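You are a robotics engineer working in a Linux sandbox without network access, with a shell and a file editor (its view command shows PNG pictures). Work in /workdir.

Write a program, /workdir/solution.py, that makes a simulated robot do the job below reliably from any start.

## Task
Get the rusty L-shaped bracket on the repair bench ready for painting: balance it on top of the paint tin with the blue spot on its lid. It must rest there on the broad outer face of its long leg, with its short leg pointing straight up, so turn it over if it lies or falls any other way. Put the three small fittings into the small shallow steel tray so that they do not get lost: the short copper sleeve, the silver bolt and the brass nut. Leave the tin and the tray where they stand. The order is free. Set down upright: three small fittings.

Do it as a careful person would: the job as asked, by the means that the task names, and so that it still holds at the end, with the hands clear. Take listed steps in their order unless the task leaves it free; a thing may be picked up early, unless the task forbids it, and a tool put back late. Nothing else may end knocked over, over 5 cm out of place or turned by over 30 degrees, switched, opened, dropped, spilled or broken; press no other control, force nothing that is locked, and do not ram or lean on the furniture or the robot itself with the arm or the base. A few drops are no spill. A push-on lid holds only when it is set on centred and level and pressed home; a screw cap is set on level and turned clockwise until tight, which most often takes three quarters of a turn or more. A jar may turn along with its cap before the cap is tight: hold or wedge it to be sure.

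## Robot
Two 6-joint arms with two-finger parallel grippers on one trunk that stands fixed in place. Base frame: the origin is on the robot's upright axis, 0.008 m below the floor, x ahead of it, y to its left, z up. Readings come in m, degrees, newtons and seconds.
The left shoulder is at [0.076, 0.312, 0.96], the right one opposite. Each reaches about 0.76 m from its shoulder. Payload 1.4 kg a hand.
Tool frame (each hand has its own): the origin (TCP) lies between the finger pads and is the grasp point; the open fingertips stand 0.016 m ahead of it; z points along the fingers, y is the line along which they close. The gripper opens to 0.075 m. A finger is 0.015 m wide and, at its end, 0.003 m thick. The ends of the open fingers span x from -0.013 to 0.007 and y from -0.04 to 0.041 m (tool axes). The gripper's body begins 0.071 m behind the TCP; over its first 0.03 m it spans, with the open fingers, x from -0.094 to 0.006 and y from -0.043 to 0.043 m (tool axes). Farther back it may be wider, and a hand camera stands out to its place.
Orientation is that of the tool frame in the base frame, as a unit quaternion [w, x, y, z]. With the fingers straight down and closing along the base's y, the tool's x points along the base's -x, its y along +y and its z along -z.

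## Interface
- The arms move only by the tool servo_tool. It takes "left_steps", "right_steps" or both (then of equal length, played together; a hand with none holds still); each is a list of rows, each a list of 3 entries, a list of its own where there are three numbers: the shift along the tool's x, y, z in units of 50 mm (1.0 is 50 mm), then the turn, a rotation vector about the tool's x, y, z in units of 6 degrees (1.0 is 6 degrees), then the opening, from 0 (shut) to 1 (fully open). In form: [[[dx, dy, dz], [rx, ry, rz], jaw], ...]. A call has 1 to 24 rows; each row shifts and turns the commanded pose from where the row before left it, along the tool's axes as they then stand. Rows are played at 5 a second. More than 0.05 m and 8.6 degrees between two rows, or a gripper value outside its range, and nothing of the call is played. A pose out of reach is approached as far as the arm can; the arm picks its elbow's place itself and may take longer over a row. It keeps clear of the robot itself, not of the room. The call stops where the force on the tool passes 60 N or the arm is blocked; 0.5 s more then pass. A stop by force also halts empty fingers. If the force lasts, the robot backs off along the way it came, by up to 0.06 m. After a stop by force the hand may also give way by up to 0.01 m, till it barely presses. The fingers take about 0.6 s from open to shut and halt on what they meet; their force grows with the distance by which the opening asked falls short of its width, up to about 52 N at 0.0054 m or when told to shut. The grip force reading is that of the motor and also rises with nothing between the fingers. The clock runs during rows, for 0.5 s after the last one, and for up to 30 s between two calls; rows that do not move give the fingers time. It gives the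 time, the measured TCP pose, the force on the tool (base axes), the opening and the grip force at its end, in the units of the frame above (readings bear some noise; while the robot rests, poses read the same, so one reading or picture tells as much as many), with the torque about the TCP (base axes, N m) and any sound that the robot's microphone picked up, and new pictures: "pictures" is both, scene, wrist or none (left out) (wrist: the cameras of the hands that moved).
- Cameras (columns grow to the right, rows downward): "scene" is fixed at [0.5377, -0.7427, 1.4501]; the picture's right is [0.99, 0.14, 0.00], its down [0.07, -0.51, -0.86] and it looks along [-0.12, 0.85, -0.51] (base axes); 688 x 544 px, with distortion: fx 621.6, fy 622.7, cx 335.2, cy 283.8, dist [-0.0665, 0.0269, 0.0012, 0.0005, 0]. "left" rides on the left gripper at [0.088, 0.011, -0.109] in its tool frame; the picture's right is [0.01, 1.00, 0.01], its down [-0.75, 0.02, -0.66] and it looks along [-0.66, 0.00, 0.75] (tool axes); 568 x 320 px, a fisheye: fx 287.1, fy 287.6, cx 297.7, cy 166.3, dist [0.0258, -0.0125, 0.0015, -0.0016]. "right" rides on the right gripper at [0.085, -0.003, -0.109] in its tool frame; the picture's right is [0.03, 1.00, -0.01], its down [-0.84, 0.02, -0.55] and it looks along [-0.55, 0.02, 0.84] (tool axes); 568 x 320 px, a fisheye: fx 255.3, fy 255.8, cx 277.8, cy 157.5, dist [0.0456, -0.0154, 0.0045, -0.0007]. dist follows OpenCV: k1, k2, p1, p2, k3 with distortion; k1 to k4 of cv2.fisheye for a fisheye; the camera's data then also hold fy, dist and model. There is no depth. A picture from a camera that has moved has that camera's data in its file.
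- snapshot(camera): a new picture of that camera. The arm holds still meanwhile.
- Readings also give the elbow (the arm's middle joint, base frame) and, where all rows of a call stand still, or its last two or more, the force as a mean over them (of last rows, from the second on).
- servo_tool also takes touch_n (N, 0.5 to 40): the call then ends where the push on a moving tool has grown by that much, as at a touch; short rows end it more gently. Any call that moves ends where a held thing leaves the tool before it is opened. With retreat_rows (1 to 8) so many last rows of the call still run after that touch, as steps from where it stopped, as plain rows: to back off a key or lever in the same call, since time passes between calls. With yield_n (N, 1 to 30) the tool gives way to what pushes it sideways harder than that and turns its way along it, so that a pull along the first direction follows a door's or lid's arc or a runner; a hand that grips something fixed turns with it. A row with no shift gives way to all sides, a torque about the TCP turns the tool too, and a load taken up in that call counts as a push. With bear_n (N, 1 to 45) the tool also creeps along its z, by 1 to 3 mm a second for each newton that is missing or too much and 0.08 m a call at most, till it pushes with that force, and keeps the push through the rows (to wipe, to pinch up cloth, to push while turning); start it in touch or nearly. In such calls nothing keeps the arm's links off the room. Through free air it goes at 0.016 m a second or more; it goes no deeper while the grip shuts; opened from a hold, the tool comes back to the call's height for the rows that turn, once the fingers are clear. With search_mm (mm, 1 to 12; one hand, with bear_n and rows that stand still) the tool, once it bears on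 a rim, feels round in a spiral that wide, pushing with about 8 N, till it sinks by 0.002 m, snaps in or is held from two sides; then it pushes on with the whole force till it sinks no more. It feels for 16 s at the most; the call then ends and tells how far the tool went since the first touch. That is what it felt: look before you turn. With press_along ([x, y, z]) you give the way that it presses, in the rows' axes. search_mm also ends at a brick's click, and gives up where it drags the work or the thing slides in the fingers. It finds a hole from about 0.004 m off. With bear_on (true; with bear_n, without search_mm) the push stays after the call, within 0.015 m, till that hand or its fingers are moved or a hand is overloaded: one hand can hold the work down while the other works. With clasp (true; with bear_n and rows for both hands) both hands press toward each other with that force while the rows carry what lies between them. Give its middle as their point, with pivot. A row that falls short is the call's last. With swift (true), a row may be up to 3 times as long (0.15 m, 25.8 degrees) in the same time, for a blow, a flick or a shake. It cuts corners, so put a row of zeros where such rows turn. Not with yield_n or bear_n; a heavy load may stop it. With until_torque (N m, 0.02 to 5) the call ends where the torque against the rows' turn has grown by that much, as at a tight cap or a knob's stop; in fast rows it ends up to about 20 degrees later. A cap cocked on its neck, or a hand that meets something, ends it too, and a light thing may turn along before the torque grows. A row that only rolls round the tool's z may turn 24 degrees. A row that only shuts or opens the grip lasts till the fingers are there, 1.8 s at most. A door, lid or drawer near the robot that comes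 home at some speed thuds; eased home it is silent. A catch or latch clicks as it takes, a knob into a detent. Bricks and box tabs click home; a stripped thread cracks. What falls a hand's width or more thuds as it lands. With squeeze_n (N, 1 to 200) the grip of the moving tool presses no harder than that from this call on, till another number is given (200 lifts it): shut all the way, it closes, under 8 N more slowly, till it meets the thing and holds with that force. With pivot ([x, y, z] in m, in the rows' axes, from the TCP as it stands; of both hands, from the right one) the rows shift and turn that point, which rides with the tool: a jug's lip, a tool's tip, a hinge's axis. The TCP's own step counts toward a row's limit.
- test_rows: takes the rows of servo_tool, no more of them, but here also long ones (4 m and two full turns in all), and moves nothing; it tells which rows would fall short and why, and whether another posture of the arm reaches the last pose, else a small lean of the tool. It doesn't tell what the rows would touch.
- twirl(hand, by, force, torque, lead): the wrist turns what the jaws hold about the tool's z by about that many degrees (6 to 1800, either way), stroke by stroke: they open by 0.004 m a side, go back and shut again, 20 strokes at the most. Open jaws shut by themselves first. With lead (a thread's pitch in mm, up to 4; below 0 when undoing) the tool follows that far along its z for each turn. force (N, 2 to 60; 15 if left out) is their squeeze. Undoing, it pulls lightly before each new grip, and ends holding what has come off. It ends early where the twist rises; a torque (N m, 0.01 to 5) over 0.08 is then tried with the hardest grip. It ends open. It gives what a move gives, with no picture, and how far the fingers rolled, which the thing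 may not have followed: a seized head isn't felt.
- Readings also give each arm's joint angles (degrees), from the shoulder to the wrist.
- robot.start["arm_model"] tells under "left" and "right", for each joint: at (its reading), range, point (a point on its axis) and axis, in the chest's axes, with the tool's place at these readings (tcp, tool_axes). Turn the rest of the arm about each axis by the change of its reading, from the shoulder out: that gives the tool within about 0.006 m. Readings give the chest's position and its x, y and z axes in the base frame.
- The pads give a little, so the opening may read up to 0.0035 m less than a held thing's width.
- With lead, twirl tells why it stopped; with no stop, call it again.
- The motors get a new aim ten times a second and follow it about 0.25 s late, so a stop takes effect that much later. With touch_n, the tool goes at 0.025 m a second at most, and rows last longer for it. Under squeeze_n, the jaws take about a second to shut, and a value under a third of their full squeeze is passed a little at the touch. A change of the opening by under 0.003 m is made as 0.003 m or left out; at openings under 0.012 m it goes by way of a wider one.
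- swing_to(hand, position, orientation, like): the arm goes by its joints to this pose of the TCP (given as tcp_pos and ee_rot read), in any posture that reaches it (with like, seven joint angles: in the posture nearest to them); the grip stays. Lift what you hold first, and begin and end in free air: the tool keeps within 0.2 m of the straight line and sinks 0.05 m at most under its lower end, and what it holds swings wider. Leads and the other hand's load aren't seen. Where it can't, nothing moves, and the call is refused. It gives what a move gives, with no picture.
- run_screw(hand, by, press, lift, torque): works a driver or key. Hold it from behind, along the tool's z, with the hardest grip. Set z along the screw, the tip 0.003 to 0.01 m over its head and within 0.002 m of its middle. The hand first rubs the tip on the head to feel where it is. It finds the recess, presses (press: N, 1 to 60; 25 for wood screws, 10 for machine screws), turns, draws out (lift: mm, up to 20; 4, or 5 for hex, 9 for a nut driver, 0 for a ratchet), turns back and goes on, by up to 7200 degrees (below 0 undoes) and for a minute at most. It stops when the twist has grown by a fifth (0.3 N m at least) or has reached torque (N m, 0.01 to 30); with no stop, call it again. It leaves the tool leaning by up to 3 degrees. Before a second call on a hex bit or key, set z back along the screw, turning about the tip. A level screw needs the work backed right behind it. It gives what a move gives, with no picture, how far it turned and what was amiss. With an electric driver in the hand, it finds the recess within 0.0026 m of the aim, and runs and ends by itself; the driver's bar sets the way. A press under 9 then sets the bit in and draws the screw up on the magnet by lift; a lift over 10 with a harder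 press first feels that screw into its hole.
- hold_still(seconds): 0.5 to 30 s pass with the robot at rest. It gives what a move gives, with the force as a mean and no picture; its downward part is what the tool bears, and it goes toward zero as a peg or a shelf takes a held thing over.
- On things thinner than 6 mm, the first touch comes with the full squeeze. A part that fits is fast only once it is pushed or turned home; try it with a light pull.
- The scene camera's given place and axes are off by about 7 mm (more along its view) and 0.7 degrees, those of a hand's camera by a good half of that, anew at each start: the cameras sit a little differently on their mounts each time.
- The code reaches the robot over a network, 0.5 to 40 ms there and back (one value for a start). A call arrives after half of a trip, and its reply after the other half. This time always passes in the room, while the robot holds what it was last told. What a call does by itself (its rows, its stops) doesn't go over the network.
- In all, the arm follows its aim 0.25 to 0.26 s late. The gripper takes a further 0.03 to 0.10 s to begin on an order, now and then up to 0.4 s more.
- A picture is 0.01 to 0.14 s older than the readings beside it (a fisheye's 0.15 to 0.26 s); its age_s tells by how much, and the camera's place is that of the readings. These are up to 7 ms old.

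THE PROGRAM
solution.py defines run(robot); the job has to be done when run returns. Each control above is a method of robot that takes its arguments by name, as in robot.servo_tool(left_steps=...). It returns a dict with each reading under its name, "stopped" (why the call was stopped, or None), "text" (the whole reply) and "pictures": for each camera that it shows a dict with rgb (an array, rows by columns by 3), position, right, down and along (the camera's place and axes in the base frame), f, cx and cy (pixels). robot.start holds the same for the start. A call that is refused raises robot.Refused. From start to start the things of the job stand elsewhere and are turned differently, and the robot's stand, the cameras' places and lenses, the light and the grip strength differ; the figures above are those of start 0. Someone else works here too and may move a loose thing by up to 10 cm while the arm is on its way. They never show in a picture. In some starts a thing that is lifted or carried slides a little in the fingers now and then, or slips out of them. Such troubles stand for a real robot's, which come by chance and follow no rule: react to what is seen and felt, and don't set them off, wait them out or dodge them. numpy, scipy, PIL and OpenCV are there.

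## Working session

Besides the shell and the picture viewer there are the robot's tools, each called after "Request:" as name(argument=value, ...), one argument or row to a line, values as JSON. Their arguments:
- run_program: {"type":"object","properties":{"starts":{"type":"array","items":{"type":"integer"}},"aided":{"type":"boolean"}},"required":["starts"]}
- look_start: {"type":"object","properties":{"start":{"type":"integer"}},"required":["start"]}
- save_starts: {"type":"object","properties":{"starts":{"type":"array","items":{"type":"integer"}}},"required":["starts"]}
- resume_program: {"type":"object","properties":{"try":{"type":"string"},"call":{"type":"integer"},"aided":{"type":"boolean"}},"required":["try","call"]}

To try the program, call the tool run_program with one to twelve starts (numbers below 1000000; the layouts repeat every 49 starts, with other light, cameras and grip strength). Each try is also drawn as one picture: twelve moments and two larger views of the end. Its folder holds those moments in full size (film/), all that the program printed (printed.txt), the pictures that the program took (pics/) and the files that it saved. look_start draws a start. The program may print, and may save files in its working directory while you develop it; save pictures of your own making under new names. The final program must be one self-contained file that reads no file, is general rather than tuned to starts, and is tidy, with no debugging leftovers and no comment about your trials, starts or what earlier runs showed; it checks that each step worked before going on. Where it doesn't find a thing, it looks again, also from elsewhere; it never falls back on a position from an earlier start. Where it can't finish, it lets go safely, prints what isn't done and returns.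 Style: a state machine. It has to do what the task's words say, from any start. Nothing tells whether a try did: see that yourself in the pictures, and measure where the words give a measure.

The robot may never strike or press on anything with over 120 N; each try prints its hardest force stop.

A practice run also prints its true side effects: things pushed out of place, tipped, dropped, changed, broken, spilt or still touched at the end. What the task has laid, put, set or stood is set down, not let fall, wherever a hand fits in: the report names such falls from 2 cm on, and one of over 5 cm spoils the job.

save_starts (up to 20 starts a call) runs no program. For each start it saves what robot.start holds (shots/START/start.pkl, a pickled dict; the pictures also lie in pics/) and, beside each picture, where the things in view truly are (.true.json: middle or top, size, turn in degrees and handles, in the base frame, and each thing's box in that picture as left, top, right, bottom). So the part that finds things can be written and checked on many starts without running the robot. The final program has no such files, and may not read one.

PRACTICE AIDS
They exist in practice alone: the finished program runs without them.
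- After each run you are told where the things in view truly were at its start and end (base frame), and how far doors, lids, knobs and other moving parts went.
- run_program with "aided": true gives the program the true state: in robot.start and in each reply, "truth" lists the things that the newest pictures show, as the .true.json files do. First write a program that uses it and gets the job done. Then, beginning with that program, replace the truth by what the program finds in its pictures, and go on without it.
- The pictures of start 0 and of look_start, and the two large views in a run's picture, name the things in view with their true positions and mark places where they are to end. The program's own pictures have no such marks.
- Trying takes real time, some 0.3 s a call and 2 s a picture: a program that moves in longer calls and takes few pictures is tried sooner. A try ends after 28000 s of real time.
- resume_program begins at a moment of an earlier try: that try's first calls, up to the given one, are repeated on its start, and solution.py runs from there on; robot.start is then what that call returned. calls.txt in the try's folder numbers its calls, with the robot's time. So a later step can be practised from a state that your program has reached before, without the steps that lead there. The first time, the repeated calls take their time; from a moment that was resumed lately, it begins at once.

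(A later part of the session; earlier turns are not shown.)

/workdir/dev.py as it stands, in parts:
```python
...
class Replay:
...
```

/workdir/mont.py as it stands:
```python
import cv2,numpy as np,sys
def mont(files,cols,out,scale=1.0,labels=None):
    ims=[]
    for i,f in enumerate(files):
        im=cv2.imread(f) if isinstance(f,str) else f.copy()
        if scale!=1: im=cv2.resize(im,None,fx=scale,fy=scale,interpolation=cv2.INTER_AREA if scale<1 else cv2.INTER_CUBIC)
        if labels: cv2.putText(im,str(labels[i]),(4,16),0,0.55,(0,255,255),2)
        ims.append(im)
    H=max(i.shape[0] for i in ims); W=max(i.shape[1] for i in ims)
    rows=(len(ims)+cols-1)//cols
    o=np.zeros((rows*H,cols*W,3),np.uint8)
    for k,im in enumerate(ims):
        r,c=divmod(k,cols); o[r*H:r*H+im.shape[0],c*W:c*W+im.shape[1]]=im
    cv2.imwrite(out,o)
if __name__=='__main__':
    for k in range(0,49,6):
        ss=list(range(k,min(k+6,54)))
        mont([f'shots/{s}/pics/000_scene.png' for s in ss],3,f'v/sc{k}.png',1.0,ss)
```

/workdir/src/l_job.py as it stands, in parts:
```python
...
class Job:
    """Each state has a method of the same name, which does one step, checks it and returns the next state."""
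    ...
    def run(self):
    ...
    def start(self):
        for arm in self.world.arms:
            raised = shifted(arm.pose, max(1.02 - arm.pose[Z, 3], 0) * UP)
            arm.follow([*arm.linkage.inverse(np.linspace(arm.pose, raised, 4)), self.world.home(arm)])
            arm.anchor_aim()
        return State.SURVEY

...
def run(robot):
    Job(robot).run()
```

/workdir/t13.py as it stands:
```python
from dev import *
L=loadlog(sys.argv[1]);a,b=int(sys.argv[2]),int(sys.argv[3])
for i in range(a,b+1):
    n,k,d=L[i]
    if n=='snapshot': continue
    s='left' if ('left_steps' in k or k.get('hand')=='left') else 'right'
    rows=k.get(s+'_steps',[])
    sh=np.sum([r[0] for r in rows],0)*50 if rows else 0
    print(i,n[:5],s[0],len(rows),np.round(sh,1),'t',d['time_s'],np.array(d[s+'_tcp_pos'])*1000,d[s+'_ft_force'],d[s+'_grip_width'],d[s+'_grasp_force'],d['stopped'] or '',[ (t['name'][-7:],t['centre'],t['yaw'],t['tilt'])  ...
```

Request:
run_program(
  starts=[31,34,37,38,39,41,42,43,46,48],
  aided=true,
)

```text
start 31: the program ran to its end; ended at 656 s after 277 calls; force stops 0; side effects: none; picture: runs/025_start31/film.png
truly, at the start (base frame, m): rusty bracket middle [0.635, -0.339, 0.935], turned 54.0 degrees; bedroom paint tin middle [0.496, -0.102, 0.966], turned -21.0 degrees; large bolt middle [0.661, -0.095, 0.911], turned -97.0 degrees; drip tray top [0.45, 0.109, 0.909], turned -108.0 degrees; large brass nut middle [0.494, 0.211, 0.91], turned -114.0 degrees; large coupling middle [0.583, 0.218, 0.918], turned -65.0 degrees; drip tray middle [0.45, 0.109, 0.912], turned -108.0 degrees; expired card middle [0.409, 0.64, 0.958], turned -60.0 degrees; expired card middle [0.43, 0.652, 0.958], turned -60.0 degrees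; wire wheel switch middle [0.526, -0.605, 0.95], turned to -0.0 degrees (shut 0.0, open 50.0); wire wheel middle [0.609, -0.458, 1.055], turned to 0.0 degrees (shut 0.0, open 360.0); card stand middle [0.443, 0.66, 0.92], turned -60.0 degrees; expired card middle [0.451, 0.664, 0.958], turned -60.0 degrees; paint shaker start button middle [0.697, 0.229, 0.955], slid to -0.0 (shut 0.0, open 0.004); expired card middle [0.478, 0.68, 0.958], turned -60.0 degrees; paint shaker door middle [0.693, 0.303, 1.11], turned to 0.0 degrees (shut 0.0, open 110.0)
truly, at the end (base frame, m): rusty bracket middle [0.5, -0.089, 1.057], turned 108.0 degrees; bedroom paint tin middle [0.496, -0.102, 0.966], turned -21.0 degrees; large bolt middle [0.449, 0.076, 0.915], turned 178.0 degrees; drip tray top [0.452, 0.109, 0.909], turned -107.0 degrees; large brass nut middle [0.468, 0.103, 0.914], turned -108.0 degrees; large coupling middle [0.451, 0.123, 0.922], turned -98.0 degrees; wire wheel switch middle [0.526, -0.605, 0.95], turned to -0.0 degrees (shut 0.0, open 50.0); wire wheel middle [0.609, -0.458, 1.055], turned to 0.0 degrees (shut 0.0, open 360.0)
truly, parts that move: wire wheel switch turns from 0 (shut) to 50 (open) degrees: -0 at the start, -0 to -0 on the way, -0 at the end; wire wheel turns from 0 (shut) to 360 (open) degrees: 0 at the start, 0 to 0 on the way, 0 at the end; paint shaker start button slides from 0 (shut) to 4 (open) mm: -0 at the start, -0 to -0 on the way, -0 at the end; paint shaker door turns from 0 (shut) to 110 (open) degrees: 0 at the start, 0 to 0 on the way, 0 at the end; shredder switch turns from 0 (shut) to 50 (open) degrees: 0 at the start, 0 to 0 on the way, 0 at the end; ultrasonic cleaner start button slides from 0 (shut) to 4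 (open) mm: -0 at the start, -0 to -0 on the way, -0 at the end; spare bolts drawer slides from 0 (shut) to 112 (open) mm: 0 at the start, 0 to 0 on the way, 0 at the end; paint shaker clamp slides from 0 (shut) to 36 (open) mm: 0 at the start, 0 to 0 on the way, 0 at the end
Done: the bracket rests on the tin and the fittings are in the tray.

start 34: the program ran to its end; ended at 659 s after 283 calls; force stops 0; side effects: none; picture: runs/025_start34/film.png
truly, at the start (base frame, m): rusty bracket middle [0.55, -0.303, 0.938], turned -120.0 degrees; bedroom paint tin middle [0.612, -0.073, 0.969], turned -29.0 degrees; large bolt middle [0.669, 0.209, 0.914], turned 42.0 degrees; drip tray top [0.456, 0.189, 0.912], turned -31.0 degrees; large brass nut middle [0.548, 0.346, 0.913], turned -153.0 degrees; large coupling middle [0.581, 0.297, 0.921], turned 28.0 degrees; drip tray middle [0.456, 0.189, 0.915], turned -31.0 degrees; expired card middle [0.433, 0.491, 0.961], turned -46.0 degrees; expired card middle [0.45, 0.508, 0.961], turned -46.0 degrees; card stand middle [0.461, 0.518, 0.923], turned -46.0 degrees; expired card middle [0.468, 0.525, 0.961], turned -46.0 degrees; expired card middle [0.49, 0.546, 0.961], turned -46.0 degrees; paint shaker start button middle [0.708, 0.14, 0.958], slid to -0.0 (shut 0.0, open 0.004); wire wheel middle [0.638, -0.549, 1.058], turned to 0.0 degrees (shut 0.0, open 360.0)
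truly, at the end (base frame, m): rusty bracket middle [0.623, -0.081, 1.06], turned -50.0 degrees; bedroom paint tin middle [0.612, -0.073, 0.969], turned -29.0 degrees; large bolt middle [0.457, 0.193, 0.918], turned 59.0 degrees; drip tray top [0.459, 0.19, 0.912], turned -31.0 degrees; large brass nut middle [0.438, 0.203, 0.917], turned 163.0 degrees; large coupling middle [0.482, 0.176, 0.925], turned -13.0 degrees; expired card middle [0.433, 0.491, 0.961], turned -46.0 degrees; expired card middle [0.45, 0.508, 0.961], turned -46.0 degrees; expired card middle [0.468, 0.525, 0.961], turned -46.0 degrees; card stand middle [0.461, 0.518, 0.923], turned -46.0 degrees; expired card middle [0.49, 0.546, 0.961], turned -46.0 degrees; wire wheel middle [0.638, -0.549, 1.058], turned to 0.0 degrees (shut 0.0, open 360.0); drip tray middle [0.459, 0.19, 0.915], turned -31.0 degrees; wire wheel switch middle [0.559, -0.699, 0.953], turned to -0.0 degrees (shut 0.0, open 50.0); shredder switch middle [0.71, 0.511, 1.066], turned to 0.0 degrees (shut 0.0, open 50.0)
truly, parts that move: paint shaker start button slides from 0 (shut) to 4 (open) mm: -0 at the start, -0 to -0 on the way, -0 at the end; wire wheel turns from 0 (shut) to 360 (open) degrees: 0 at the start, 0 to 0 on the way, 0 at the end; shredder switch turns from 0 (shut) to 50 (open) degrees: 0 at the start, 0 to 0 on the way, 0 at the end; wire wheel switch turns from 0 (shut) to 50 (open) degrees: -0 at the start, -0 to -0 on the way, -0 at the end; paint shaker door turns from 0 (shut) to 110 (open) degrees: 0 at the start, 0 to 0 on the way, 0 at the end; ultrasonic cleaner start button slides from 0 (shut) to 4 (open) mm: -0 at the start, -0 to -0 on the way, -0 at the end; paint shaker clamp slides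 from 0 (shut) to 36 (open) mm: 0 at the start, 0 to 0 on the way, 0 at the end; paint shaker cradle turns from -12 (shut) to 12 (open) degrees: 0 at the start, 0 to 0 on the way, 0 at the end
Done: the bracket rests on the tin and the fittings are in the tray.

start 37: the program ran to its end; ended at 596 s after 258 calls; force stops 0; side effects: none; picture: runs/025_start37/film.png
truly, at the start (base frame, m): rusty bracket middle [0.528, -0.21, 0.937], turned -72.0 degrees; bedroom paint tin middle [0.606, -0.052, 0.968], turned 8.0 degrees; large bolt middle [0.555, 0.186, 0.913], turned 119.0 degrees; drip tray top [0.402, 0.076, 0.911], turned 56.0 degrees; large brass nut middle [0.386, 0.181, 0.912], turned -90.0 degrees; large coupling middle [0.622, 0.099, 0.919], turned 35.0 degrees; expired card middle [0.445, 0.639, 0.96], turned -56.0 degrees; expired card middle [0.466, 0.653, 0.96], turned -56.0 degrees; expired card middle [0.486, 0.667, 0.96], turned -56.0 degrees; card stand middle [0.478, 0.662, 0.922], turned -56.0 degrees; expired card middle [0.511, 0.684, 0.96], turned -56.0 degrees; drip tray middle [0.402, 0.076, 0.914], turned 56.0 degrees; wire wheel middle [0.654, -0.497, 1.057], turned to 0.0 degrees (shut 0.0, open 360.0)
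truly, at the end (base frame, m): rusty bracket middle [0.615, -0.061, 1.059], turned -50.0 degrees; bedroom paint tin middle [0.606, -0.052, 0.968], turned 8.0 degrees; large bolt middle [0.404, 0.075, 0.917], turned 144.0 degrees; drip tray top [0.401, 0.077, 0.911], turned 55.0 degrees; large brass nut middle [0.386, 0.054, 0.916], turned -34.0 degrees; large coupling middle [0.412, 0.093, 0.922], turned -30.0 degrees; expired card middle [0.445, 0.639, 0.96], turned -56.0 degrees; expired card middle [0.466, 0.653, 0.96], turned -56.0 degrees; expired card middle [0.486, 0.667, 0.96], turned -56.0 degrees; card stand middle [0.478, 0.662, 0.922], turned -56.0 degrees; expired card middle [0.511, 0.684, 0.96], turned -56.0 degrees; wire wheel middle [0.654, -0.497, 1.057], turned to 0.0 degrees (shut 0.0, open 360.0); wire wheel switch middle [0.582, -0.65, 0.952], turned to -0.0 degrees (shut 0.0, open 50.0); shredder switch middle [0.675, 0.566, 1.065], turned to 0.0 degrees (shut 0.0, open 50.0); paint shaker door middle [0.681, 0.269, 1.112], turned to 0.0 degrees (shut 0.0, open 110.0); drip tray middle [0.401, 0.077, 0.914], turned 55.0 degrees
truly, parts that move: wire wheel turns from 0 (shut) to 360 (open) degrees: 0 at the start, 0 to 0 on the way, 0 at the end; shredder switch turns from 0 (shut) to 50 (open) degrees: 0 at the start, 0 to 0 on the way, 0 at the end; paint shaker door turns from 0 (shut) to 110 (open) degrees: 0 at the start, 0 to 0 on the way, 0 at the end; wire wheel switch turns from 0 (shut) to 50 (open) degrees: -0 at the start, -0 to -0 on the way, -0 at the end; paint shaker start button slides from 0 (shut) to 4 (open) mm: -0 at the start, -0 to -0 on the way, -0 at the end; ultrasonic cleaner start button slides from 0 (shut) to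 4 (open) mm: -0 at the start, -0 to -0 on the way, -0 at the end; cucumber seed drawer slides from 0 (shut) to 120 (open) mm: 0 at the start, 0 to 0 on the way, 0 at the end; paint shaker clamp slides from 0 (shut) to 36 (open) mm: 0 at the start, 0 to 0 on the way, 0 at the end
Done: the bracket rests on the tin and the fittings are in the tray.

start 38: the program ran to its end; ended at 575 s after 252 calls; force stops 0; side effects: none; picture: runs/025_start38/film.png
truly, at the start (base frame, m): rusty bracket middle [0.563, -0.316, 0.929], turned -16.0 degrees; bedroom paint tin middle [0.479, -0.132, 0.96], turned -175.0 degrees; large bolt middle [0.578, -0.015, 0.905], turned -179.0 degrees; drip tray top [0.454, 0.052, 0.903], turned -79.0 degrees; large brass nut middle [0.545, 0.263, 0.903], turned -98.0 degrees; large coupling middle [0.671, 0.279, 0.912], turned 65.0 degrees; expired card middle [0.522, 0.499, 0.952], turned -81.0 degrees; drip tray middle [0.454, 0.052, 0.906], turned -79.0 degrees; expired card middle [0.546, 0.503, 0.952], turned -81.0 degrees; wire wheel middle [0.527, -0.644, 1.049], turned to 0.0 degrees (shut 0.0, open 360.0); expired card middle [0.571, 0.507, 0.952], turned -81.0 degrees; card stand middle [0.562, 0.505, 0.914], turned -81.0 degrees; wire wheel switch middle [0.427, -0.781, 0.943], turned to -0.0 degrees (shut 0.0, open 50.0); paint shaker door middle [0.696, 0.103, 1.104], turned to 0.0 degrees (shut 0.0, open 110.0)
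truly, at the end (base frame, m): rusty bracket middle [0.493, -0.135, 1.051], turned -14.0 degrees; bedroom paint tin middle [0.479, -0.132, 0.96], turned -175.0 degrees; large bolt middle [0.454, 0.051, 0.909], turned 177.0 degrees; drip tray top [0.453, 0.052, 0.903], turned -78.0 degrees; large brass nut middle [0.448, 0.077, 0.907], turned -168.0 degrees; large coupling middle [0.457, 0.025, 0.916], turned 3.0 degrees; expired card middle [0.522, 0.499, 0.952], turned -81.0 degrees; expired card middle [0.546, 0.503, 0.952], turned -81.0 degrees; wire wheel middle [0.527, -0.644, 1.049], turned to 0.0 degrees (shut 0.0, open 360.0); expired card middle [0.571, 0.507, 0.952], turned -81.0 degrees; wire wheel switch middle [0.427, -0.781, 0.943], turned to -0.0 degrees (shut 0.0, open 50.0)
truly, parts that move: wire wheel turns from 0 (shut) to 360 (open) degrees: 0 at the start, 0 to 0 on the way, 0 at the end; wire wheel switch turns from 0 (shut) to 50 (open) degrees: -0 at the start, -0 to -0 on the way, -0 at the end; paint shaker door turns from 0 (shut) to 110 (open) degrees: 0 at the start, 0 to 0 on the way, 0 at the end; shredder switch turns from 0 (shut) to 50 (open) degrees: 0 at the start, 0 to 0 on the way, 0 at the end; paint shaker start button slides from 0 (shut) to 4 (open) mm: -0 at the start, -0 to -0 on the way, -0 at the end; ultrasonic cleaner start button slides from 0 (shut) to 4 (open) mm: -0 at the start, -0 to -0 on the way, -0 at the end; paint shaker clamp slides from 0 (shut) to 36 (open) mm: 0 at the start, 0 to 0 on the way, 0 at the end; paint shaker cradle turns from -12 (shut) to 12 (open) degrees: 0 at the start, 0 to 0 on the way, 0 at the end
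Done: the bracket rests on the tin and the fittings are in the tray.

start 39: the program ran to its end; ended at 575 s after 259 calls; force stops 0; side effects: none; picture: runs/025_start39/film.png
truly, at the start (base frame, m): rusty bracket middle [0.423, -0.348, 0.925], turned -100.0 degrees; bedroom paint tin middle [0.539, -0.19, 0.956], turned 16.0 degrees; large bolt middle [0.564, -0.046, 0.901], turned 18.0 degrees; drip tray top [0.425, -0.01, 0.899], turned 92.0 degrees; large brass nut middle [0.491, 0.217, 0.9], turned -134.0 degrees; large coupling middle [0.55, 0.213, 0.908], turned -62.0 degrees; expired card middle [0.526, 0.432, 0.948], turned -93.0 degrees; expired card middle [0.55, 0.43, 0.948], turned -93.0 degrees; wire wheel switch middle [0.494, -0.76, 0.94], turned to -0.0 degrees (shut 0.0, open 50.0); card stand middle [0.565, 0.43, 0.91], turned -93.0 degrees; expired card middle [0.575, 0.429, 0.948], turned -93.0 degrees; wire wheel middle [0.589, -0.62, 1.046], turned to 0.0 degrees (shut 0.0, open 360.0); expired card middle [0.605, 0.428, 0.948], turned -93.0 degrees; drip tray middle [0.425, -0.01, 0.902], turned 92.0 degrees
truly, at the end (base frame, m): rusty bracket middle [0.55, -0.2, 1.047], turned -55.0 degrees; bedroom paint tin middle [0.539, -0.19, 0.956], turned 16.0 degrees; large bolt middle [0.427, -0.014, 0.905], turned 0.0 degrees; drip tray top [0.422, -0.01, 0.899], turned 92.0 degrees; large brass nut middle [0.418, -0.039, 0.904], turned 120.0 degrees; large coupling middle [0.423, 0.014, 0.911], turned -129.0 degrees; expired card middle [0.526, 0.432, 0.948], turned -93.0 degrees; expired card middle [0.55, 0.43, 0.948], turned -93.0 degrees; expired card middle [0.575, 0.429, 0.948], turned -93.0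 degrees; wire wheel middle [0.589, -0.62, 1.046], turned to 0.0 degrees (shut 0.0, open 360.0); expired card middle [0.605, 0.428, 0.948], turned -93.0 degrees; wire wheel switch middle [0.494, -0.76, 0.94], turned to -0.0 degrees (shut 0.0, open 50.0)
truly, parts that move: wire wheel switch turns from 0 (shut) to 50 (open) degrees: -0 at the start, -0 to -0 on the way, -0 at the end; wire wheel turns from 0 (shut) to 360 (open) degrees: 0 at the start, 0 to 0 on the way, 0 at the end; paint shaker door turns from 0 (shut) to 110 (open) degrees: 0 at the start, 0 to 0 on the way, 0 at the end; ultrasonic cleaner start button slides from 0 (shut) to 4 (open) mm: -0 at the start, -0 to -0 on the way, -0 at the end; paint shaker start button slides from 0 (shut) to 4 (open) mm: -0 at the start, -0 to -0 on the way, -0 at the end; paint shaker clamp slides from 0 (shut) to 36 (open) mm: 0 at the start, 0 to 0 on the way, 0 at the end; paint shaker cradle turns from -12 (shut) to 12 (open) degrees: 0 at the start, 0 to 0 on the way, 0 at the end; shredder switch turns from 0 (shut) to 50 (open) degrees: 0 at the start, 0 to 0 on the way, 0 at the end
Done: the bracket rests on the tin and the fittings are in the tray.

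start 41: the program ran to its end; ended at 938 s after 363 calls; force stops 0; side effects: none; picture: runs/025_start41/film.png
truly, at the start (base frame, m): rusty bracket middle [0.595, -0.332, 0.922], turned 73.0 degrees; bedroom paint tin middle [0.527, -0.15, 0.953], turned -40.0 degrees; large bolt middle [0.451, 0.272, 0.898], turned -109.0 degrees; drip tray top [0.418, 0.029, 0.896], turned -103.0 degrees; large brass nut middle [0.602, 0.056, 0.897], turned 41.0 degrees; large coupling middle [0.666, 0.143, 0.904], turned 18.0 degrees; wire wheel switch middle [0.44, -0.632, 0.937], turned to -0.0 degrees (shut 0.0, open 50.0); wire wheel middle [0.545, -0.499, 1.042], turned to 0.0 degrees (shut 0.0, open 360.0); drip tray middle [0.418, 0.029, 0.899], turned -103.0 degrees; expired card middle [0.584, 0.62, 0.945], turned -141.0 degrees; expired card middle [0.565, 0.644, 0.945], turned -141.0 degrees; paint shaker door middle [0.74, 0.242, 1.097], turned to 0.0 degrees (shut 0.0, open 110.0); expired card middle [0.55, 0.663, 0.945], turned -141.0 degrees
truly, at the end (base frame, m): rusty bracket middle [0.519, -0.139, 1.044], turned 100.0 degrees; bedroom paint tin middle [0.527, -0.15, 0.953], turned -40.0 degrees; large bolt middle [0.417, 0.026, 0.902], turned 167.0 degrees; drip tray top [0.418, 0.029, 0.896], turned -103.0 degrees; large brass nut middle [0.411, -0.008, 0.901], turned -43.0 degrees; large coupling middle [0.422, 0.05, 0.908], turned -42.0 degrees; wire wheel middle [0.545, -0.499, 1.042], turned to 0.0 degrees (shut 0.0, open 360.0); wire wheel switch middle [0.44, -0.632, 0.937], turned to -0.0 degrees (shut 0.0, open 50.0)
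truly, parts that move: wire wheel switch turns from 0 (shut) to 50 (open) degrees: -0 at the start, -0 to -0 on the way, -0 at the end; wire wheel turns from 0 (shut) to 360 (open) degrees: 0 at the start, 0 to 0 on the way, 0 at the end; paint shaker door turns from 0 (shut) to 110 (open) degrees: 0 at the start, 0 to 0 on the way, 0 at the end; paint shaker start button slides from 0 (shut) to 4 (open) mm: -0 at the start, -0 to -0 on the way, -0 at the end; ultrasonic cleaner start button slides from 0 (shut) to 4 (open) mm: -0 at the start, -0 to -0 on the way, -0 at the end; paint shaker clamp slides from 0 (shut) to 36 (open) mm: 0 at the start, 0 to 0 on the way, 0 at the end; paint shaker cradle turns from -12 (shut) to 12 (open) degrees: 0 at the start, 0 to 0 on the way, 0 at the end; spare washers drawer slides from 0 (shut) to 112 (open) mm: 0 at the start, 0 to 0 on the way, 0 at the end
CARRY: the left arm stopped: stopped in row 15 (left hand): the held thing left the tool; the commanded pose is now the measured one
GRIP: the fingers did not meet the brass nut as they should
Done: the bracket rests on the tin and the fittings are in the tray.

start 42: the program ran to its end; ended at 574 s after 242 calls; force stops 0; side effects: none; picture: runs/025_start42/film.png
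truly, at the start (base frame, m): rusty bracket middle [0.478, -0.09, 0.931], turned 127.0 degrees; bedroom paint tin middle [0.583, 0.086, 0.962], turned -80.0 degrees; large bolt middle [0.612, 0.265, 0.907], turned -67.0 degrees; drip tray top [0.404, 0.147, 0.905], turned -45.0 degrees; large brass nut middle [0.481, 0.439, 0.907], turned 101.0 degrees; large coupling middle [0.661, 0.402, 0.913], turned -157.0 degrees; drip tray middle [0.404, 0.147, 0.908], turned -45.0 degrees; expired card middle [0.433, 0.597, 0.954], turned -104.0 degrees; card stand middle [0.472, 0.587, 0.916], turned -104.0 degrees; expired card middle [0.457, 0.591, 0.954], turned -104.0 degrees; expired card middle [0.481, 0.585, 0.954], turned -104.0 degrees; expired card middle [0.51, 0.577, 0.954], turned -104.0 degrees; ultrasonic cleaner start button middle [0.715, -0.203, 0.941], slid to -0.0 (shut 0.0, open 0.004); wire wheel middle [0.603, -0.559, 1.052], turned to 0.0 degrees (shut 0.0, open 360.0); paint shaker start button middle [0.703, 0.127, 0.951], slid to -0.0 (shut 0.0, open 0.004)
truly, at the end (base frame, m): rusty bracket middle [0.578, 0.1, 1.053], turned 105.0 degrees; bedroom paint tin middle [0.583, 0.086, 0.962], turned -80.0 degrees; large bolt middle [0.412, 0.166, 0.911], turned -47.0 degrees; drip tray top [0.401, 0.151, 0.905], turned -45.0 degrees; large brass nut middle [0.388, 0.152, 0.91], turned 134.0 degrees; large coupling middle [0.421, 0.123, 0.917], turned 128.0 degrees; expired card middle [0.433, 0.597, 0.954], turned -104.0 degrees; expired card middle [0.457, 0.591, 0.954], turned -104.0 degrees; expired card middle [0.481, 0.585, 0.954], turned -104.0 degrees; expired card middle [0.51, 0.577, 0.954], turned -104.0 degrees; card stand middle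 [0.472, 0.587, 0.916], turned -104.0 degrees; wire wheel middle [0.603, -0.559, 1.052], turned to 0.0 degrees (shut 0.0, open 360.0); wire wheel switch middle [0.518, -0.705, 0.946], turned to -0.0 degrees (shut 0.0, open 50.0); drip tray middle [0.401, 0.151, 0.908], turned -45.0 degrees; shredder switch middle [0.721, 0.497, 1.059], turned to 0.0 degrees (shut 0.0, open 50.0)
truly, parts that move: ultrasonic cleaner start button slides from 0 (shut) to 4 (open) mm: -0 at the start, -0 to -0 on the way, -0 at the end; wire wheel turns from 0 (shut) to 360 (open) degrees: 0 at the start, 0 to 0 on the way, 0 at the end; paint shaker start button slides from 0 (shut) to 4 (open) mm: -0 at the start, -0 to -0 on the way, -0 at the end; shredder switch turns from 0 (shut) to 50 (open) degrees: 0 at the start, 0 to 0 on the way, 0 at the end; paint shaker door turns from 0 (shut) to 110 (open) degrees: 0 at the start, 0 to 0 on the way, 0 at the end; wire wheel switch turns from 0 (shut) to 50 (open) degrees: -0 at the start, -0 to -0 on the way, -0 at the end; paint shaker clamp slides from 0 (shut) to 36 (open) mm: 0 at the start, 0 to 0 on the way, 0 at the end; paint shaker cradle turns from -12 (shut) to 12 (open) degrees: 0 at the start, 0 to 0 on the way, 0 at the end
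Done: the bracket rests on the tin and the fittings are in the tray.

start 43: the program ran to its end; ended at 802 s after 328 calls; force stops 0; side effects: none; picture: runs/025_start43/film.png
truly, at the start (base frame, m): rusty bracket middle [0.429, -0.238, 0.932], turned -128.0 degrees; bedroom paint tin middle [0.428, -0.014, 0.963], turned 16.0 degrees; large bolt middle [0.557, -0.021, 0.908], turned 7.0 degrees; drip tray top [0.444, 0.184, 0.906], turned -73.0 degrees; large brass nut middle [0.637, 0.273, 0.907], turned 136.0 degrees; large coupling middle [0.558, 0.033, 0.914], turned 47.0 degrees; drip tray middle [0.444, 0.184, 0.909], turned -73.0 degrees; expired card middle [0.521, 0.497, 0.955], turned -138.0 degrees; expired card middle [0.537, 0.479, 0.955], turned -138.0 degrees; expired card middle [0.554, 0.461, 0.955], turned -138.0 degrees; expired card middle [0.574, 0.438, 0.955], turned -138.0 degrees; card stand middle [0.547, 0.468, 0.917], turned -138.0 degrees; wire wheel middle [0.532, -0.593, 1.052], turned to 0.0 degrees (shut 0.0, open 360.0); wire wheel switch middle [0.43, -0.728, 0.947], turned to -0.0 degrees (shut 0.0, open 50.0); paint shaker door middle [0.713, 0.152, 1.107], turned to 0.0 degrees (shut 0.0, open 110.0)
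truly, at the end (base frame, m): rusty bracket middle [0.441, -0.016, 1.054], turned -24.0 degrees; bedroom paint tin middle [0.428, -0.014, 0.963], turned 16.0 degrees; large bolt middle [0.436, 0.176, 0.912], turned 106.0 degrees; drip tray top [0.445, 0.186, 0.906], turned -74.0 degrees; large brass nut middle [0.462, 0.186, 0.911], turned 166.0 degrees; large coupling middle [0.448, 0.211, 0.918], turned 61.0 degrees; wire wheel middle [0.532, -0.593, 1.052], turned to 0.0 degrees (shut 0.0, open 360.0); expired card middle [0.521, 0.497, 0.955], turned -138.0 degrees; expired card middle [0.537, 0.479, 0.955], turned -138.0 degrees; expired card middle [0.554, 0.461, 0.955], turned -138.0 degrees; card stand middle [0.547, 0.468, 0.917], turned -138.0 degrees; expired card middle [0.574, 0.438, 0.955], turned -138.0 degrees; wire wheel switch middle [0.43, -0.728, 0.947], turned to -0.0 degrees (shut 0.0, open 50.0); drip tray middle [0.445, 0.186, 0.909], turned -74.0 degrees
truly, parts that move: wire wheel turns from 0 (shut) to 360 (open) degrees: 0 at the start, 0 to 0 on the way, 0 at the end; wire wheel switch turns from 0 (shut) to 50 (open) degrees: -0 at the start, -0 to -0 on the way, -0 at the end; paint shaker door turns from 0 (shut) to 110 (open) degrees: 0 at the start, 0 to 0 on the way, 0 at the end; paint shaker start button slides from 0 (shut) to 4 (open) mm: -0 at the start, -0 to -0 on the way, -0 at the end; shredder switch turns from 0 (shut) to 50 (open) degrees: 0 at the start, 0 to 0 on the way, 0 at the end; ultrasonic cleaner start button slides from 0 (shut) to 4 (open) mm: -0 at the start, -0 to -0 on the way, -0 at the end; paint shaker clamp slides from 0 (shut) to 36 (open) mm: 0 at the start, 0 to 0 on the way, 0 at the end; paint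 shaker cradle turns from -12 (shut) to 12 (open) degrees: 0 at the start, 0 to 0 on the way, 0 at the end
CARRY: the left arm stopped: stopped in row 7 (left hand): the held thing left the tool; the commanded pose is now the measured one
Done: the bracket rests on the tin and the fittings are in the tray.

start 46: the program ran to its end; ended at 709 s after 328 calls; force stops 0; side effects: none; picture: runs/025_start46/film.png
truly, at the start (base frame, m): rusty bracket middle [0.571, -0.293, 0.925], turned 134.0 degrees; bedroom paint tin middle [0.579, -0.079, 0.956], turned -65.0 degrees; large bolt middle [0.656, 0.098, 0.901], turned 153.0 degrees; drip tray top [0.427, 0.012, 0.898], turned 8.0 degrees; large brass nut middle [0.436, 0.245, 0.899], turned -33.0 degrees; large coupling middle [0.672, 0.289, 0.907], turned 143.0 degrees; wire wheel switch middle [0.46, -0.639, 0.939], turned to -0.0 degrees (shut 0.0, open 50.0); wire wheel middle [0.553, -0.498, 1.045], turned to 0.0 degrees (shut 0.0, open 360.0); drip tray middle [0.427, 0.012, 0.901], turned 8.0 degrees; expired card middle [0.427, 0.615, 0.948], turned -105.0 degrees; expired card middle [0.451, 0.609, 0.948], turned -105.0 degrees; expired card middle [0.474, 0.602, 0.948], turned -105.0 degrees; expired card middle [0.504, 0.594, 0.948], turned -105.0 degrees; card stand middle [0.465, 0.605, 0.91], turned -105.0 degrees; paint shaker door middle [0.689, 0.256, 1.1], turned to 0.0 degrees (shut 0.0, open 110.0); paint shaker start button middle [0.688, 0.182, 0.945], slid to -0.0 (shut 0.0, open 0.004)
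truly, at the end (base frame, m): rusty bracket middle [0.577, -0.064, 1.047], turned 93.0 degrees; bedroom paint tin middle [0.579, -0.079, 0.956], turned -65.0 degrees; large bolt middle [0.43, 0.009, 0.904], turned 125.0 degrees; drip tray top [0.43, 0.01, 0.898], turned 7.0 degrees; large brass nut middle [0.455, 0.017, 0.903], turned 7.0 degrees; large coupling middle [0.411, 0.004, 0.911], turned 136.0 degrees; wire wheel middle [0.553, -0.498, 1.045], turned to 0.0 degrees (shut 0.0, open 360.0); wire wheel switch middle [0.46, -0.639, 0.939], turned to -0.0 degrees (shut 0.0, open 50.0); paint shaker door middle [0.689, 0.256, 1.1], turned to 0.0 degrees (shut 0.0, open 110.0); shredder switch middle [0.725, 0.551, 1.053], turned to 0.0 degrees (shut 0.0, open 50.0)
truly, parts that move: wire wheel switch turns from 0 (shut) to 50 (open) degrees: -0 at the start, -0 to -0 on the way, -0 at the end; wire wheel turns from 0 (shut) to 360 (open) degrees: 0 at the start, 0 to 0 on the way, 0 at the end; paint shaker door turns from 0 (shut) to 110 (open) degrees: 0 at the start, 0 to 0 on the way, 0 at the end; paint shaker start button slides from 0 (shut) to 4 (open) mm: -0 at the start, -0 to -0 on the way, -0 at the end; shredder switch turns from 0 (shut) to 50 (open) degrees: 0 at the start, 0 to 0 on the way, 0 at the end; ultrasonic cleaner start button slides from 0 (shut) to 4 (open) mm: -0 at the start, -0 to -0 on the way, -0 at the end; spare washers drawer slides from 0 (shut) to 112 (open) mm: 0 at the start, 0 to 0 on the way, 0 at the end; spare couplings drawer slides from 0 (shut) to 112 (open) mm: 0 at the start, 0 to 0 on the way, 0 at the end
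Done: the bracket rests on the tin and the fittings are in the tray.

start 48: the program did not end by itself; ended at 321 s after 113 calls; force stops 0; side effects: none; picture: runs/025_start48/film.png
truly, at the start (base frame, m): rusty bracket middle [0.341, -0.207, 0.92], turned -72.0 degrees; bedroom paint tin middle [0.519, -0.166, 0.951], turned 150.0 degrees; large bolt middle [0.573, 0.041, 0.896], turned -21.0 degrees; drip tray top [0.374, -0.054, 0.894], turned 77.0 degrees; large brass nut middle [0.563, 0.16, 0.896], turned 81.0 degrees; large coupling middle [0.63, 0.02, 0.903], turned 26.0 degrees; expired card middle [0.487, 0.469, 0.943], turned -107.0 degrees; expired card middle [0.51, 0.462, 0.943], turned -107.0 degrees; expired card middle [0.534, 0.454, 0.943], turned -107.0 degrees; card stand middle [0.525, 0.457, 0.905], turned -107.0 degrees; expired card middle [0.563, 0.445, 0.943], turned -107.0 degrees; wire wheel middle [0.521, -0.606, 1.04], turned to 0.0 degrees (shut 0.0, open 360.0); wire wheel switch middle [0.424, -0.745, 0.935], turned to -0.0 degrees (shut 0.0, open 50.0); drip tray middle [0.374, -0.054, 0.897], turned 77.0 degrees; paint shaker door middle [0.677, 0.144, 1.095], turned to 0.0 degrees (shut 0.0, open 110.0); shredder switch middle [0.721, 0.438, 1.048], turned to 0.0 degrees (shut 0.0, open 50.0)
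truly, at the end (base frame, m): rusty bracket middle [0.341, -0.207, 0.92], turned -72.0 degrees; bedroom paint tin middle [0.519, -0.166, 0.951], turned 150.0 degrees; large bolt middle [0.376, -0.056, 0.9], turned -12.0 degrees; drip tray top [0.374, -0.054, 0.894], turned 77.0 degrees; large brass nut middle [0.563, 0.16, 0.896], turned 81.0 degrees; large coupling middle [0.63, 0.02, 0.903], turned 26.0 degrees; drip tray middle [0.374, -0.054, 0.897], turned 77.0 degrees; wire wheel middle [0.521, -0.606, 1.04], turned to 0.0 degrees (shut 0.0, open 360.0); wire wheel switch middle [0.424, -0.745, 0.935], turned to -0.0 degrees (shut 0.0, open 50.0); ultrasonic cleaner start button middle [0.66, -0.26, 0.93], slid to -0.0 (shut 0.0, open 0.004); paint shaker start button middle [0.674, 0.07, 0.94], slid to -0.0 (shut 0.0, open 0.004)
truly, parts that move: wire wheel turns from 0 (shut) to 360 (open) degrees: 0 at the start, 0 to 0 on the way, 0 at the end; wire wheel switch turns from 0 (shut) to 50 (open) degrees: -0 at the start, -0 to -0 on the way, -0 at the end; paint shaker door turns from 0 (shut) to 110 (open) degrees: 0 at the start, 0 to 0 on the way, 0 at the end; shredder switch turns from 0 (shut) to 50 (open) degrees: 0 at the start, 0 to 0 on the way, 0 at the end; ultrasonic cleaner start button slides from 0 (shut) to 4 (open) mm: -0 at the start, -0 to -0 on the way, -0 at the end; paint shaker start button slides from 0 (shut) to 4 (open) mm: -0 at the start, -0 to -0 on the way, -0 at the end; paint shaker clamp slides from 0 (shut) to 36 (open) mm: 0 at the start, 0 to 0 on the way, 0 at the end; paint shaker cradle turns from -12 (shut) to 12 (open) degrees: 0 at the start, 0 to 0 on the way, 0 at the end
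```

```bash
cd /workdir; ls -la --time-style=full-iso runs/025_start48 | head -20; cat runs/025_start48/printed.txt; tail -5 runs/025_start48/calls.txt | cut -c1-250; ls -la --time-style=full-iso runs/025_start*/film.png; ls -la --time-style=full-iso runs/025_start48/pics | sed -n '4p;$p'; free -m; cat /sys/fs/cgroup/memory.max /sys/fs/cgroup/memory.events 2>/dev/null; dmesg 2>/dev/null | tail -5
```

```text
total 1512
drwxr-xr-x  4 agent agent    4096 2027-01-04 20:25:46.117017499 +0000 .
drwxr-xr-x 92 agent agent    4096 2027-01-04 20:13:03.756985344 +0000 ..
-rw-r--r--  1 agent agent    2445 1970-01-01 00:00:00.000000000 +0000 calls.txt
drwxr-xr-x  2 agent agent    4096 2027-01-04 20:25:44.933017449 +0000 film
-rw-r--r--  1 agent agent 1403428 1970-01-01 00:00:00.000000000 +0000 film.png
drwxr-xr-x  2 agent agent    4096 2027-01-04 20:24:57.248293009 +0000 pics
-rw-r--r--  1 agent agent       0 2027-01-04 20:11:28.725328338 +0000 printed.txt
-rw-r--r--  1 agent agent  120060 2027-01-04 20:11:26.479779872 +0000 solution.py
109 311.9 s servo_tool
110 315.1 s servo_tool
111 316.0 s servo_tool
112 320.2 s servo_tool
113 321.1 s servo_tool
-rw-r--r-- 1 agent agent 1408036 1970-01-01 00:00:00.000000000 +0000 runs/025_start31/film.png
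-rw-r--r-- 1 agent agent 1385491 1970-01-01 00:00:00.000000000 +0000 runs/025_start34/film.png
-rw-r--r-- 1 agent agent 1385051 1970-01-01 00:00:00.000000000 +0000 runs/025_start37/film.png
-rw-r--r-- 1 agent agent 1413786 1970-01-01 00:00:00.000000000 +0000 runs/025_start38/film.png
-rw-r--r-- 1 agent agent 1433518 1970-01-01 00:00:00.000000000 +0000 runs/025_start39/film.png
-rw-r--r-- 1 agent agent 1442417 1970-01-01 00:00:00.000000000 +0000 runs/025_start41/film.png
-rw-r--r-- 1 agent agent 1374050 1970-01-01 00:00:00.000000000 +0000 runs/025_start42/film.png
-rw-r--r-- 1 agent agent 1397316 1970-01-01 00:00:00.000000000 +0000 runs/025_start43/film.png
-rw-r--r-- 1 agent agent 1373384 1970-01-01 00:00:00.000000000 +0000 runs/025_start46/film.png
-rw-r--r-- 1 agent agent 1403428 1970-01-01 00:00:00.000000000 +0000 runs/025_start48/film.png
-rw-r--r-- 1 agent agent    273 1970-01-01 00:00:00.000000000 +0000 000_left.json
-rw-r--r-- 1 agent agent 258688 1970-01-01 00:00:00.000000000 +0000 141_left.png
               total        used        free      shared  buff/cache   available
Mem:            3984         295        3768          13          90        3689
Swap:              0           0           0
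```

```bash
cd /workdir; python t34.py '025_start3*' '025_start4[1-6]' 2>&1 | tail -12; grep -H "cpu" runs/025*/notes.txt; ps aux --sort=-rss | head -8 | cut -c1-200
```

```text
025 31 bolt -7,3/-2,-0 t16>4 TRAY2 |  nut 2,-2/1,0 t1>0 | eeve 3,-4/-0,-1 t2>0 [4, 0, 0]
025 34 bolt 2,2/0,0 t57>60 TRAY2 |  nut 1,-1/-0,-1 t1>0 | eeve 1,-1/-1,-1 t0>0 [60, 0, 0]
025 37 bolt -4,-1/0,-1 t3>4 |  nut -2,-3/-1,-1 t1>0 | eeve -2,-4/1,-0 t1>0 [4, 0, 0]
025 38 bolt -2,-0/-2,-1 t24>4 |  nut 0,-1/0,0 t2>0 | eeve -1,-1/-1,-0 t1>0 [4, 0, 0]
025 39 bolt 4,-4/1,0 t5>4 |  nut -0,1/2,-1 t1>0 TRAY3 | eeve 2,-1/0,-0 t1>0 [4, 0, 0]
025 41 bolt 0,3/-1,1 t74>60 |  nut -0,-7/-0,-1 t3>0 | eeve 3,-5/-1,-1 t1>0 [60, 0, 0]
025 42 bolt 1,-1/-0,-1 t5>4 |  nut 1,0/0,-1 t1>0 TRAY5 | eeve 2,-3/0,-1 t1>0 [4, 0, 0]
025 43 bolt -2,-3/-0,-0 t3>4 TRAY3 |  nut 4,-2/-1,1 t1>0 | eeve 1,-2/-1,0 t0>0 [4, 0, 0]
025 46 bolt -1,1/-0,2 t4>4 TRAY4 |  nut 1,-1/-1,-1 t1>0 | eeve 6,-3/-1,0 t2>0 [4, 0, 0]
runs/025_start31/notes.txt:[277] cpu 194
runs/025_start34/notes.txt:[283] cpu 208
runs/025_start37/notes.txt:[258] cpu 208
runs/025_start38/notes.txt:[252] cpu 190
runs/025_start39/notes.txt:[259] cpu 183
runs/025_start41/notes.txt:[363] cpu 428
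runs/025_start42/notes.txt:[242] cpu 190
runs/025_start43/notes.txt:[328] cpu 252
runs/025_start46/notes.txt:[328] cpu 228
USER       PID %CPU %MEM    VSZ   RSS TTY      STAT START   TIME COMMAND
root         1  0.3  0.3  66176 14100 ?        S<Ll 10:48   1:58 /process_api --firecracker-init --addr 0.0.0.0:2024 --max-ws-buffer-size 32768 --block-local-connections --log-vsock-port 5002 --contro
agent    10688  0.0  0.1   7112  4232 ?        R    21:00   0:00 ps aux --sort=-rss
agent      450  0.0  0.0   6052  3568 ?        Ss   10:48   0:00 bash /dev/fd/3
agent    10690  0.0  0.0   7696  3380 ?        S    21:00   0:00 cut -c1-200
agent    10682  0.0  0.0   6052  3304 ?        S    21:00   0:00 bash /dev/fd/3
agent    10689  0.0  0.0   7696  3240 ?        S    21:00   0:00 head -8
```

```bash
cd /workdir; python t13.py 025_start34 74 122 bolt | grep -E "bolt|^11[0-7]" | cut -c1-200; python t13.py 025_start41 194 212 nut | cut -c1-200;  grep -E "^\[(19[4-9]|20[0-4])\] confirm" runs/025_start41/notes.txt; head -24 runs/025_start41/notes.txt | cut -c1-120
```

```text
75 servo l 2 [0. 0. 0.] t 247.0 [ 580.3  292.8 1003. ] [6.3, 0.2, 1.1] 0.075 0.1  [('ge bolt', [0.669, 0.209, 0.914], 42.0, 4)] 
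77 servo l 2 [0. 0. 0.] t 255.7 [540.1 290.8 971.7] [3.3, 0.2, -0.7] 0.075 0.1  [('ge bolt', [0.669, 0.209, 0.914], 42.0, 4)] 
79 servo l 2 [0. 0. 0.] t 262.1 [ 552.7  328.9 1006. ] [4.5, 0.5, 0.3] 0.075 0.1  [('ge bolt', [0.669, 0.209, 0.914], 42.0, 4)] 
81 servo l 2 [0. 0. 0.] t 271.4 [ 602.5  189.3 1036.8] [0.4, 0.2, 0.9] 0.075 0.0  [('ge bolt', [0.651, 0.256, 0.914], 9.0, 60)] 
84 servo l 2 [0. 0. 0.] t 281.0 [ 613.2  198.1 1056.3] [-3.8, 1.5, -0.8] 0.075 0.1  [('ge bolt', [0.651, 0.256, 0.914], 9.0, 60)] 
87 servo l 2 [0. 0. 0.] t 291.3 [ 463.1  135.5 1134.9] [-1.2, 1.3, -1.0] 0.075 0.0  [('ge bolt', [0.651, 0.256, 0.914], 9.0, 60)] 
89 servo l 2 [0. 0. 0.] t 294.6 [ 530.2  133.  1137.1] [-7.0, 0.5, -3.4] 0.075 0.1  [('ge bolt', [0.651, 0.256, 0.914], 9.0, 60)] 
91 servo l 2 [0. 0. 0.] t 299.0 [ 540.2  351.1 1096.3] [6.3, 1.0, 3.9] 0.075 0.0  [('ge bolt', [0.651, 0.256, 0.914], 9.0, 60)] 
93 servo l 2 [0. 0. 0.] t 307.9 [591.7 225.5 980.1] [1.4, 0.7, 1.7] 0.075 0.1  [('ge bolt', [0.651, 0.256, 0.914], 9.0, 60)] 
95 servo l 2 [0. 0. 0.] t 313.4 [ 631.   148.5 1015.9] [4.2, -0.9, 1.1] 0.075 0.1  [('ge bolt', [0.651, 0.256, 0.914], 9.0, 60)] 
100 servo l 2 [0. 0. 0.] t 348.5 [636.5 248.2 986.5] [-5.7, 1.4, -1.0] 0.035 0.2  [('ge bolt', [0.651, 0.256, 0.914], 9.0, 60)] 
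110 servo l 1 [ 1.8 -0.6  0.9] t 359.2 [645.9 250.9 941.6] [1.3, -0.7, 3.4] 0.0229 0.1   
111 servo l 1 [ 1.5 -0.3  0.3] t 359.9 [645.6 251.4 941.8] [5.0, -0.8, 4.6] 0.0229 0.0   
112 servo l 1 [ 1.5 -0.6  0.5] t 360.6 [645.5 251.2 941.7] [5.0, -0.7, 4.7] 0.0229 0.1   
113 servo l 3 [0. 0. 0.] t 361.9 [645.4 250.6 941.1] [4.1, -1.9, 3.5] 0.0139 0.0   
114 servo l 1 [ 1.3 -0.1  0.6] t 362.7 [645.3 250.4 941.2] [4.5, 0.5, 5.6] 0.0139 0.1   
115 servo l 1 [1.3 0.  0.7] t 363.4 [645.2 250.9 941.1] [4.3, -2.3, 4.9] 0.0139 0.0   
116 servo l 3 [0. 0. 0.] t 364.9 [646.1 250.6 941.1] [0.5, -0.3, 2.7] 0.0085 39.6   
117 servo l 8 [-37.6  -3.2 -43.7] t 367.0 [639.1 244.6 978.6] [-2.9, 2.3, -1.7] 0.0085 39.0   
118 servo l 2 [0. 0. 0.] t 367.9 [639.1 244.6 978.6] [-3.3, 1.3, -2.4] 0.0085 39.0  [('ge bolt', [0.644, 0.254, 0.95], 11.0, 58)] 
122 servo l 2 [0. 0. 0.] t 374.9 [455.1 165.5 975.7] [0.0, 0.5, -2.1] 0.0085 38.6  [('ge bolt', [0.464, 0.184, 0.962], 60.0, 57)] 
194 servo l 3 [0. 0. 0.] t 612.8 [452.1   3.6 975.5] [0.9, -0.9, 0.6] 0.05 0.1   
195 servo l 11 [ 24.9 152.7  20.8] t 615.6 [591.   63.3 956.9] [-2.2, 0.4, 0.9] 0.05 0.1   
196 servo l 2 [1.3 2.5 3.7] t 616.5 [594.1  65.  951.7] [-8.4, 2.6, -2.2] 0.05 0.1   
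197 servo l 2 [0. 0. 0.] t 617.4 [594.1  65.  951.7] [-7.4, 2.1, -2.0] 0.05 0.1  [('ass nut', [0.602, 0.056, 0.897], 41.0, 0)] 
198 servo l 5 [ 6.1  1.7 10.3] t 619.5 [597.8  64.  941.7] [-0.1, -0.4, 0.7] 0.05 0.2   
199 servo l 5 [7.1 0.5 9.8] t 621.0 [600.6  63.2 933.7] [-0.3, 1.0, 1.4] 0.05 0.0   
200 servo l 4 [ 7.1 -0.3  8.1] t 622.4 [600.1  63.5 919.6] [1.0, -0.5, 1.0] 0.05 0.1   
201 servo l 2 [ 2.5 -0.2  4.3] t 623.3 [601.8  63.4 918.7] [0.5, -0.6, 2.2] 0.05 0.1   
202 servo l 2 [ 3.  -0.9  3.6] t 624.2 [600.5  63.2 911.4] [2.2, -1.4, 2.1] 0.05 0.1   
203 servo l 1 [ 0.4 -0.2  2.1] t 625.0 [600.2  62.8 909.1] [-4.0, 0.4, 0.5] 0.05 0.0   
204 servo l 1 [0.2 0.2 2.2] t 625.7 [600.2  62.4 906.7] [-6.4, 2.2, 0.6] 0.05 0.0   
205 servo l 3 [0. 0. 0.] t 628.2 [603.4  62.  906.8] [2.1, -1.0, 1.9] 0.001 0.0   
206 servo l 3 [0. 0. 0.] t 629.8 [604.7  62.9 907.1] [1.3, -0.4, 2.1] 0.0505 0.0   
207 servo l 7 [-26.5  -0.6 -43.9] t 631.7 [595.9  67.7 936.6] [0.5, -0.4, -2.2] 0.0505 0.1   
208 servo l 17 [-80.5 -17.9  24.2] t 635.9 [591.8   1.  944.8] [5.1, -2.6, -0.9] 0.0505 0.1   
209 servo l 2 [0. 0. 0.] t 636.8 [591.8   1.  944.7] [4.6, -1.5, -1.4] 0.0505 0.0  [('ass nut', [0.642, 0.104, 0.897], 42.0, 0)] 
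210 servo l 19 [ 55.4 -24.5 -39.5] t 641.9 [556.1  47.9 951.4] [-9.5, 4.2, -2.4] 0.0505 0.1   
211 servo l 19 [-25.5   5.6  -0.3] t 646.2 [556.4  71.8 940.1] [9.9, -3.9, 2.6] 0.0505 0.0   
212 servo l 2 [0. 0. 0.] t 647.1 [556.4  71.9 939.9] [6.6, -3.9, 1.2] 0.0505 0.1  [('ass nut', [0.642, 0.104, 0.897], 42.0, 0)] 
[197] confirm copper sleeve 0.79 0.83 1.0 [-2.693  0.815  0.   ]
[197] confirm brass nut 0.86 0.83 1.0 [-0.23   0.535  0.   ]
[0] START
[4] SURVEY
[26] machines 7 [(15.4, -8, -24)]
[26] machines 7 [(13.9, -7, 0)]
[43] machines 9 [(19.4, -8, -19)]
[43] machines 9 [(19.1, -7, 0)]
[43] find paint tin [(0.77, 0, array([ 0.534, -0.151,  0.944])), (0.09, 0, array([0.406, 0.035, 0.944])), (0.04, 0, arra
[43] find steel tray [(0.76, 0, array([0.424, 0.027, 0.883])), (0.21, 0, array([0.393, 0.024, 0.883])), (0.16, 0, array(
[43] find rusty bracket [(0.87, 0, array([ 0.599, -0.334,  0.883])), (0.61, 0, array([ 0.599, -0.334,  0.883])), (0.61, 
[43] find copper sleeve [(0.83, 0, array([0.672, 0.141, 0.895])), (0.83, 0, array([0.672, 0.141, 0.895])), (0.83, 0, arr
[43] find brass nut [(0.78, 0, array([0.608, 0.054, 0.888])), (0.77, 0, array([0.608, 0.054, 0.888])), (0.74, 0, array([
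[43] find silver bolt [(0.71, 0, array([0.458, 0.272, 0.891])), (0.71, 0, array([0.458, 0.271, 0.891])), (0.71, 0, array
[43] SURVEY
[68] machines 10 [(20.9, -8, -21)]
[68] machines 10 [(20.5, -7, 0)]
[85] machines 14 [(23.1, -8, -17)]
[85] machines 14 [(22.8, -7, 0)]
[85] find paint tin [(0.77, 0, array([ 0.532, -0.153,  0.945])), (0.06, 0, array([ 0.391, -0.25 ,  0.945])), (0.05, 0, a
[85] find steel tray [(0.77, 0, array([0.423, 0.026, 0.884])), (0.35, 0, array([0.429, 0.049, 0.884])), (0.29, 0, array(
[85] find rusty bracket [(0.85, 0, array([ 0.598, -0.337,  0.884])), (0.6, 0, array([ 0.598, -0.336,  0.884])), (0.6, 0,
[85] find copper sleeve [(0.87, 0, array([0.671, 0.139, 0.896])), (0.87, 0, array([0.671, 0.139, 0.896])), (0.87, 0, arr
[85] find brass nut [(0.78, 0, array([0.607, 0.052, 0.889])), (0.78, 0, array([0.607, 0.052, 0.889])), (0.76, 0, array([
[85] find silver bolt [(0.63, 0, array([0.456, 0.269, 0.891])), (0.63, 0, array([0.456, 0.269, 0.891])), (0.63, 0, array
[85] INSPECT
```

```bash
cd /workdir
cat > t42.py <<'E'
"""peak memory by state in a replay"""
from dev import *
import dev,resource,tracemalloc
tracemalloc.start();last=['']
def nt(*a):
    cur,pk=tracemalloc.get_traced_memory()
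    if pk-cur>70e6: print(last[0],'->',str(a[:2])[:40],'cur %d peak +%d rss %d'%(cur/1e6,(pk-cur)/1e6,resource.getrusage(0).ru_maxrss/1e3),flush=True)
    tracemalloc.reset_peak();last[0]=str(a[:2])[:40]
dev.note=nt;R=Replay(sys.argv[1]);print('base',resource.getrusage(0).ru_maxrss/1e3);J=Job(R)
try: J.run()
except BaseException as e: print(repr(e),R.i)
print(tracemalloc.get_traced_memory(),resource.getrusage(0).ru_maxrss/1e3)
E
timeout 560 python t42.py 025_start38 | tail -40
```

```text
base 166.576
('find', 'steel tray') -> ('find', 'rusty bracket') cur 89 peak +90 rss 352
('CHOOSE',) -> ('plan', 'silver bolt') cur 133 peak +472 rss 800
('CHOOSE',) -> ('plan', 'brass nut') cur 149 peak +450 rss 800
('CHOOSE',) -> ('plan', 'copper sleeve') cur 158 peak +389 rss 800
('CHOOSE',) -> ('plan', 'rusty bracket') cur 167 peak +389 rss 800
Done: the bracket rests on the tin and the fittings are in the tray.
(184355535, 185904624) 800.028
```

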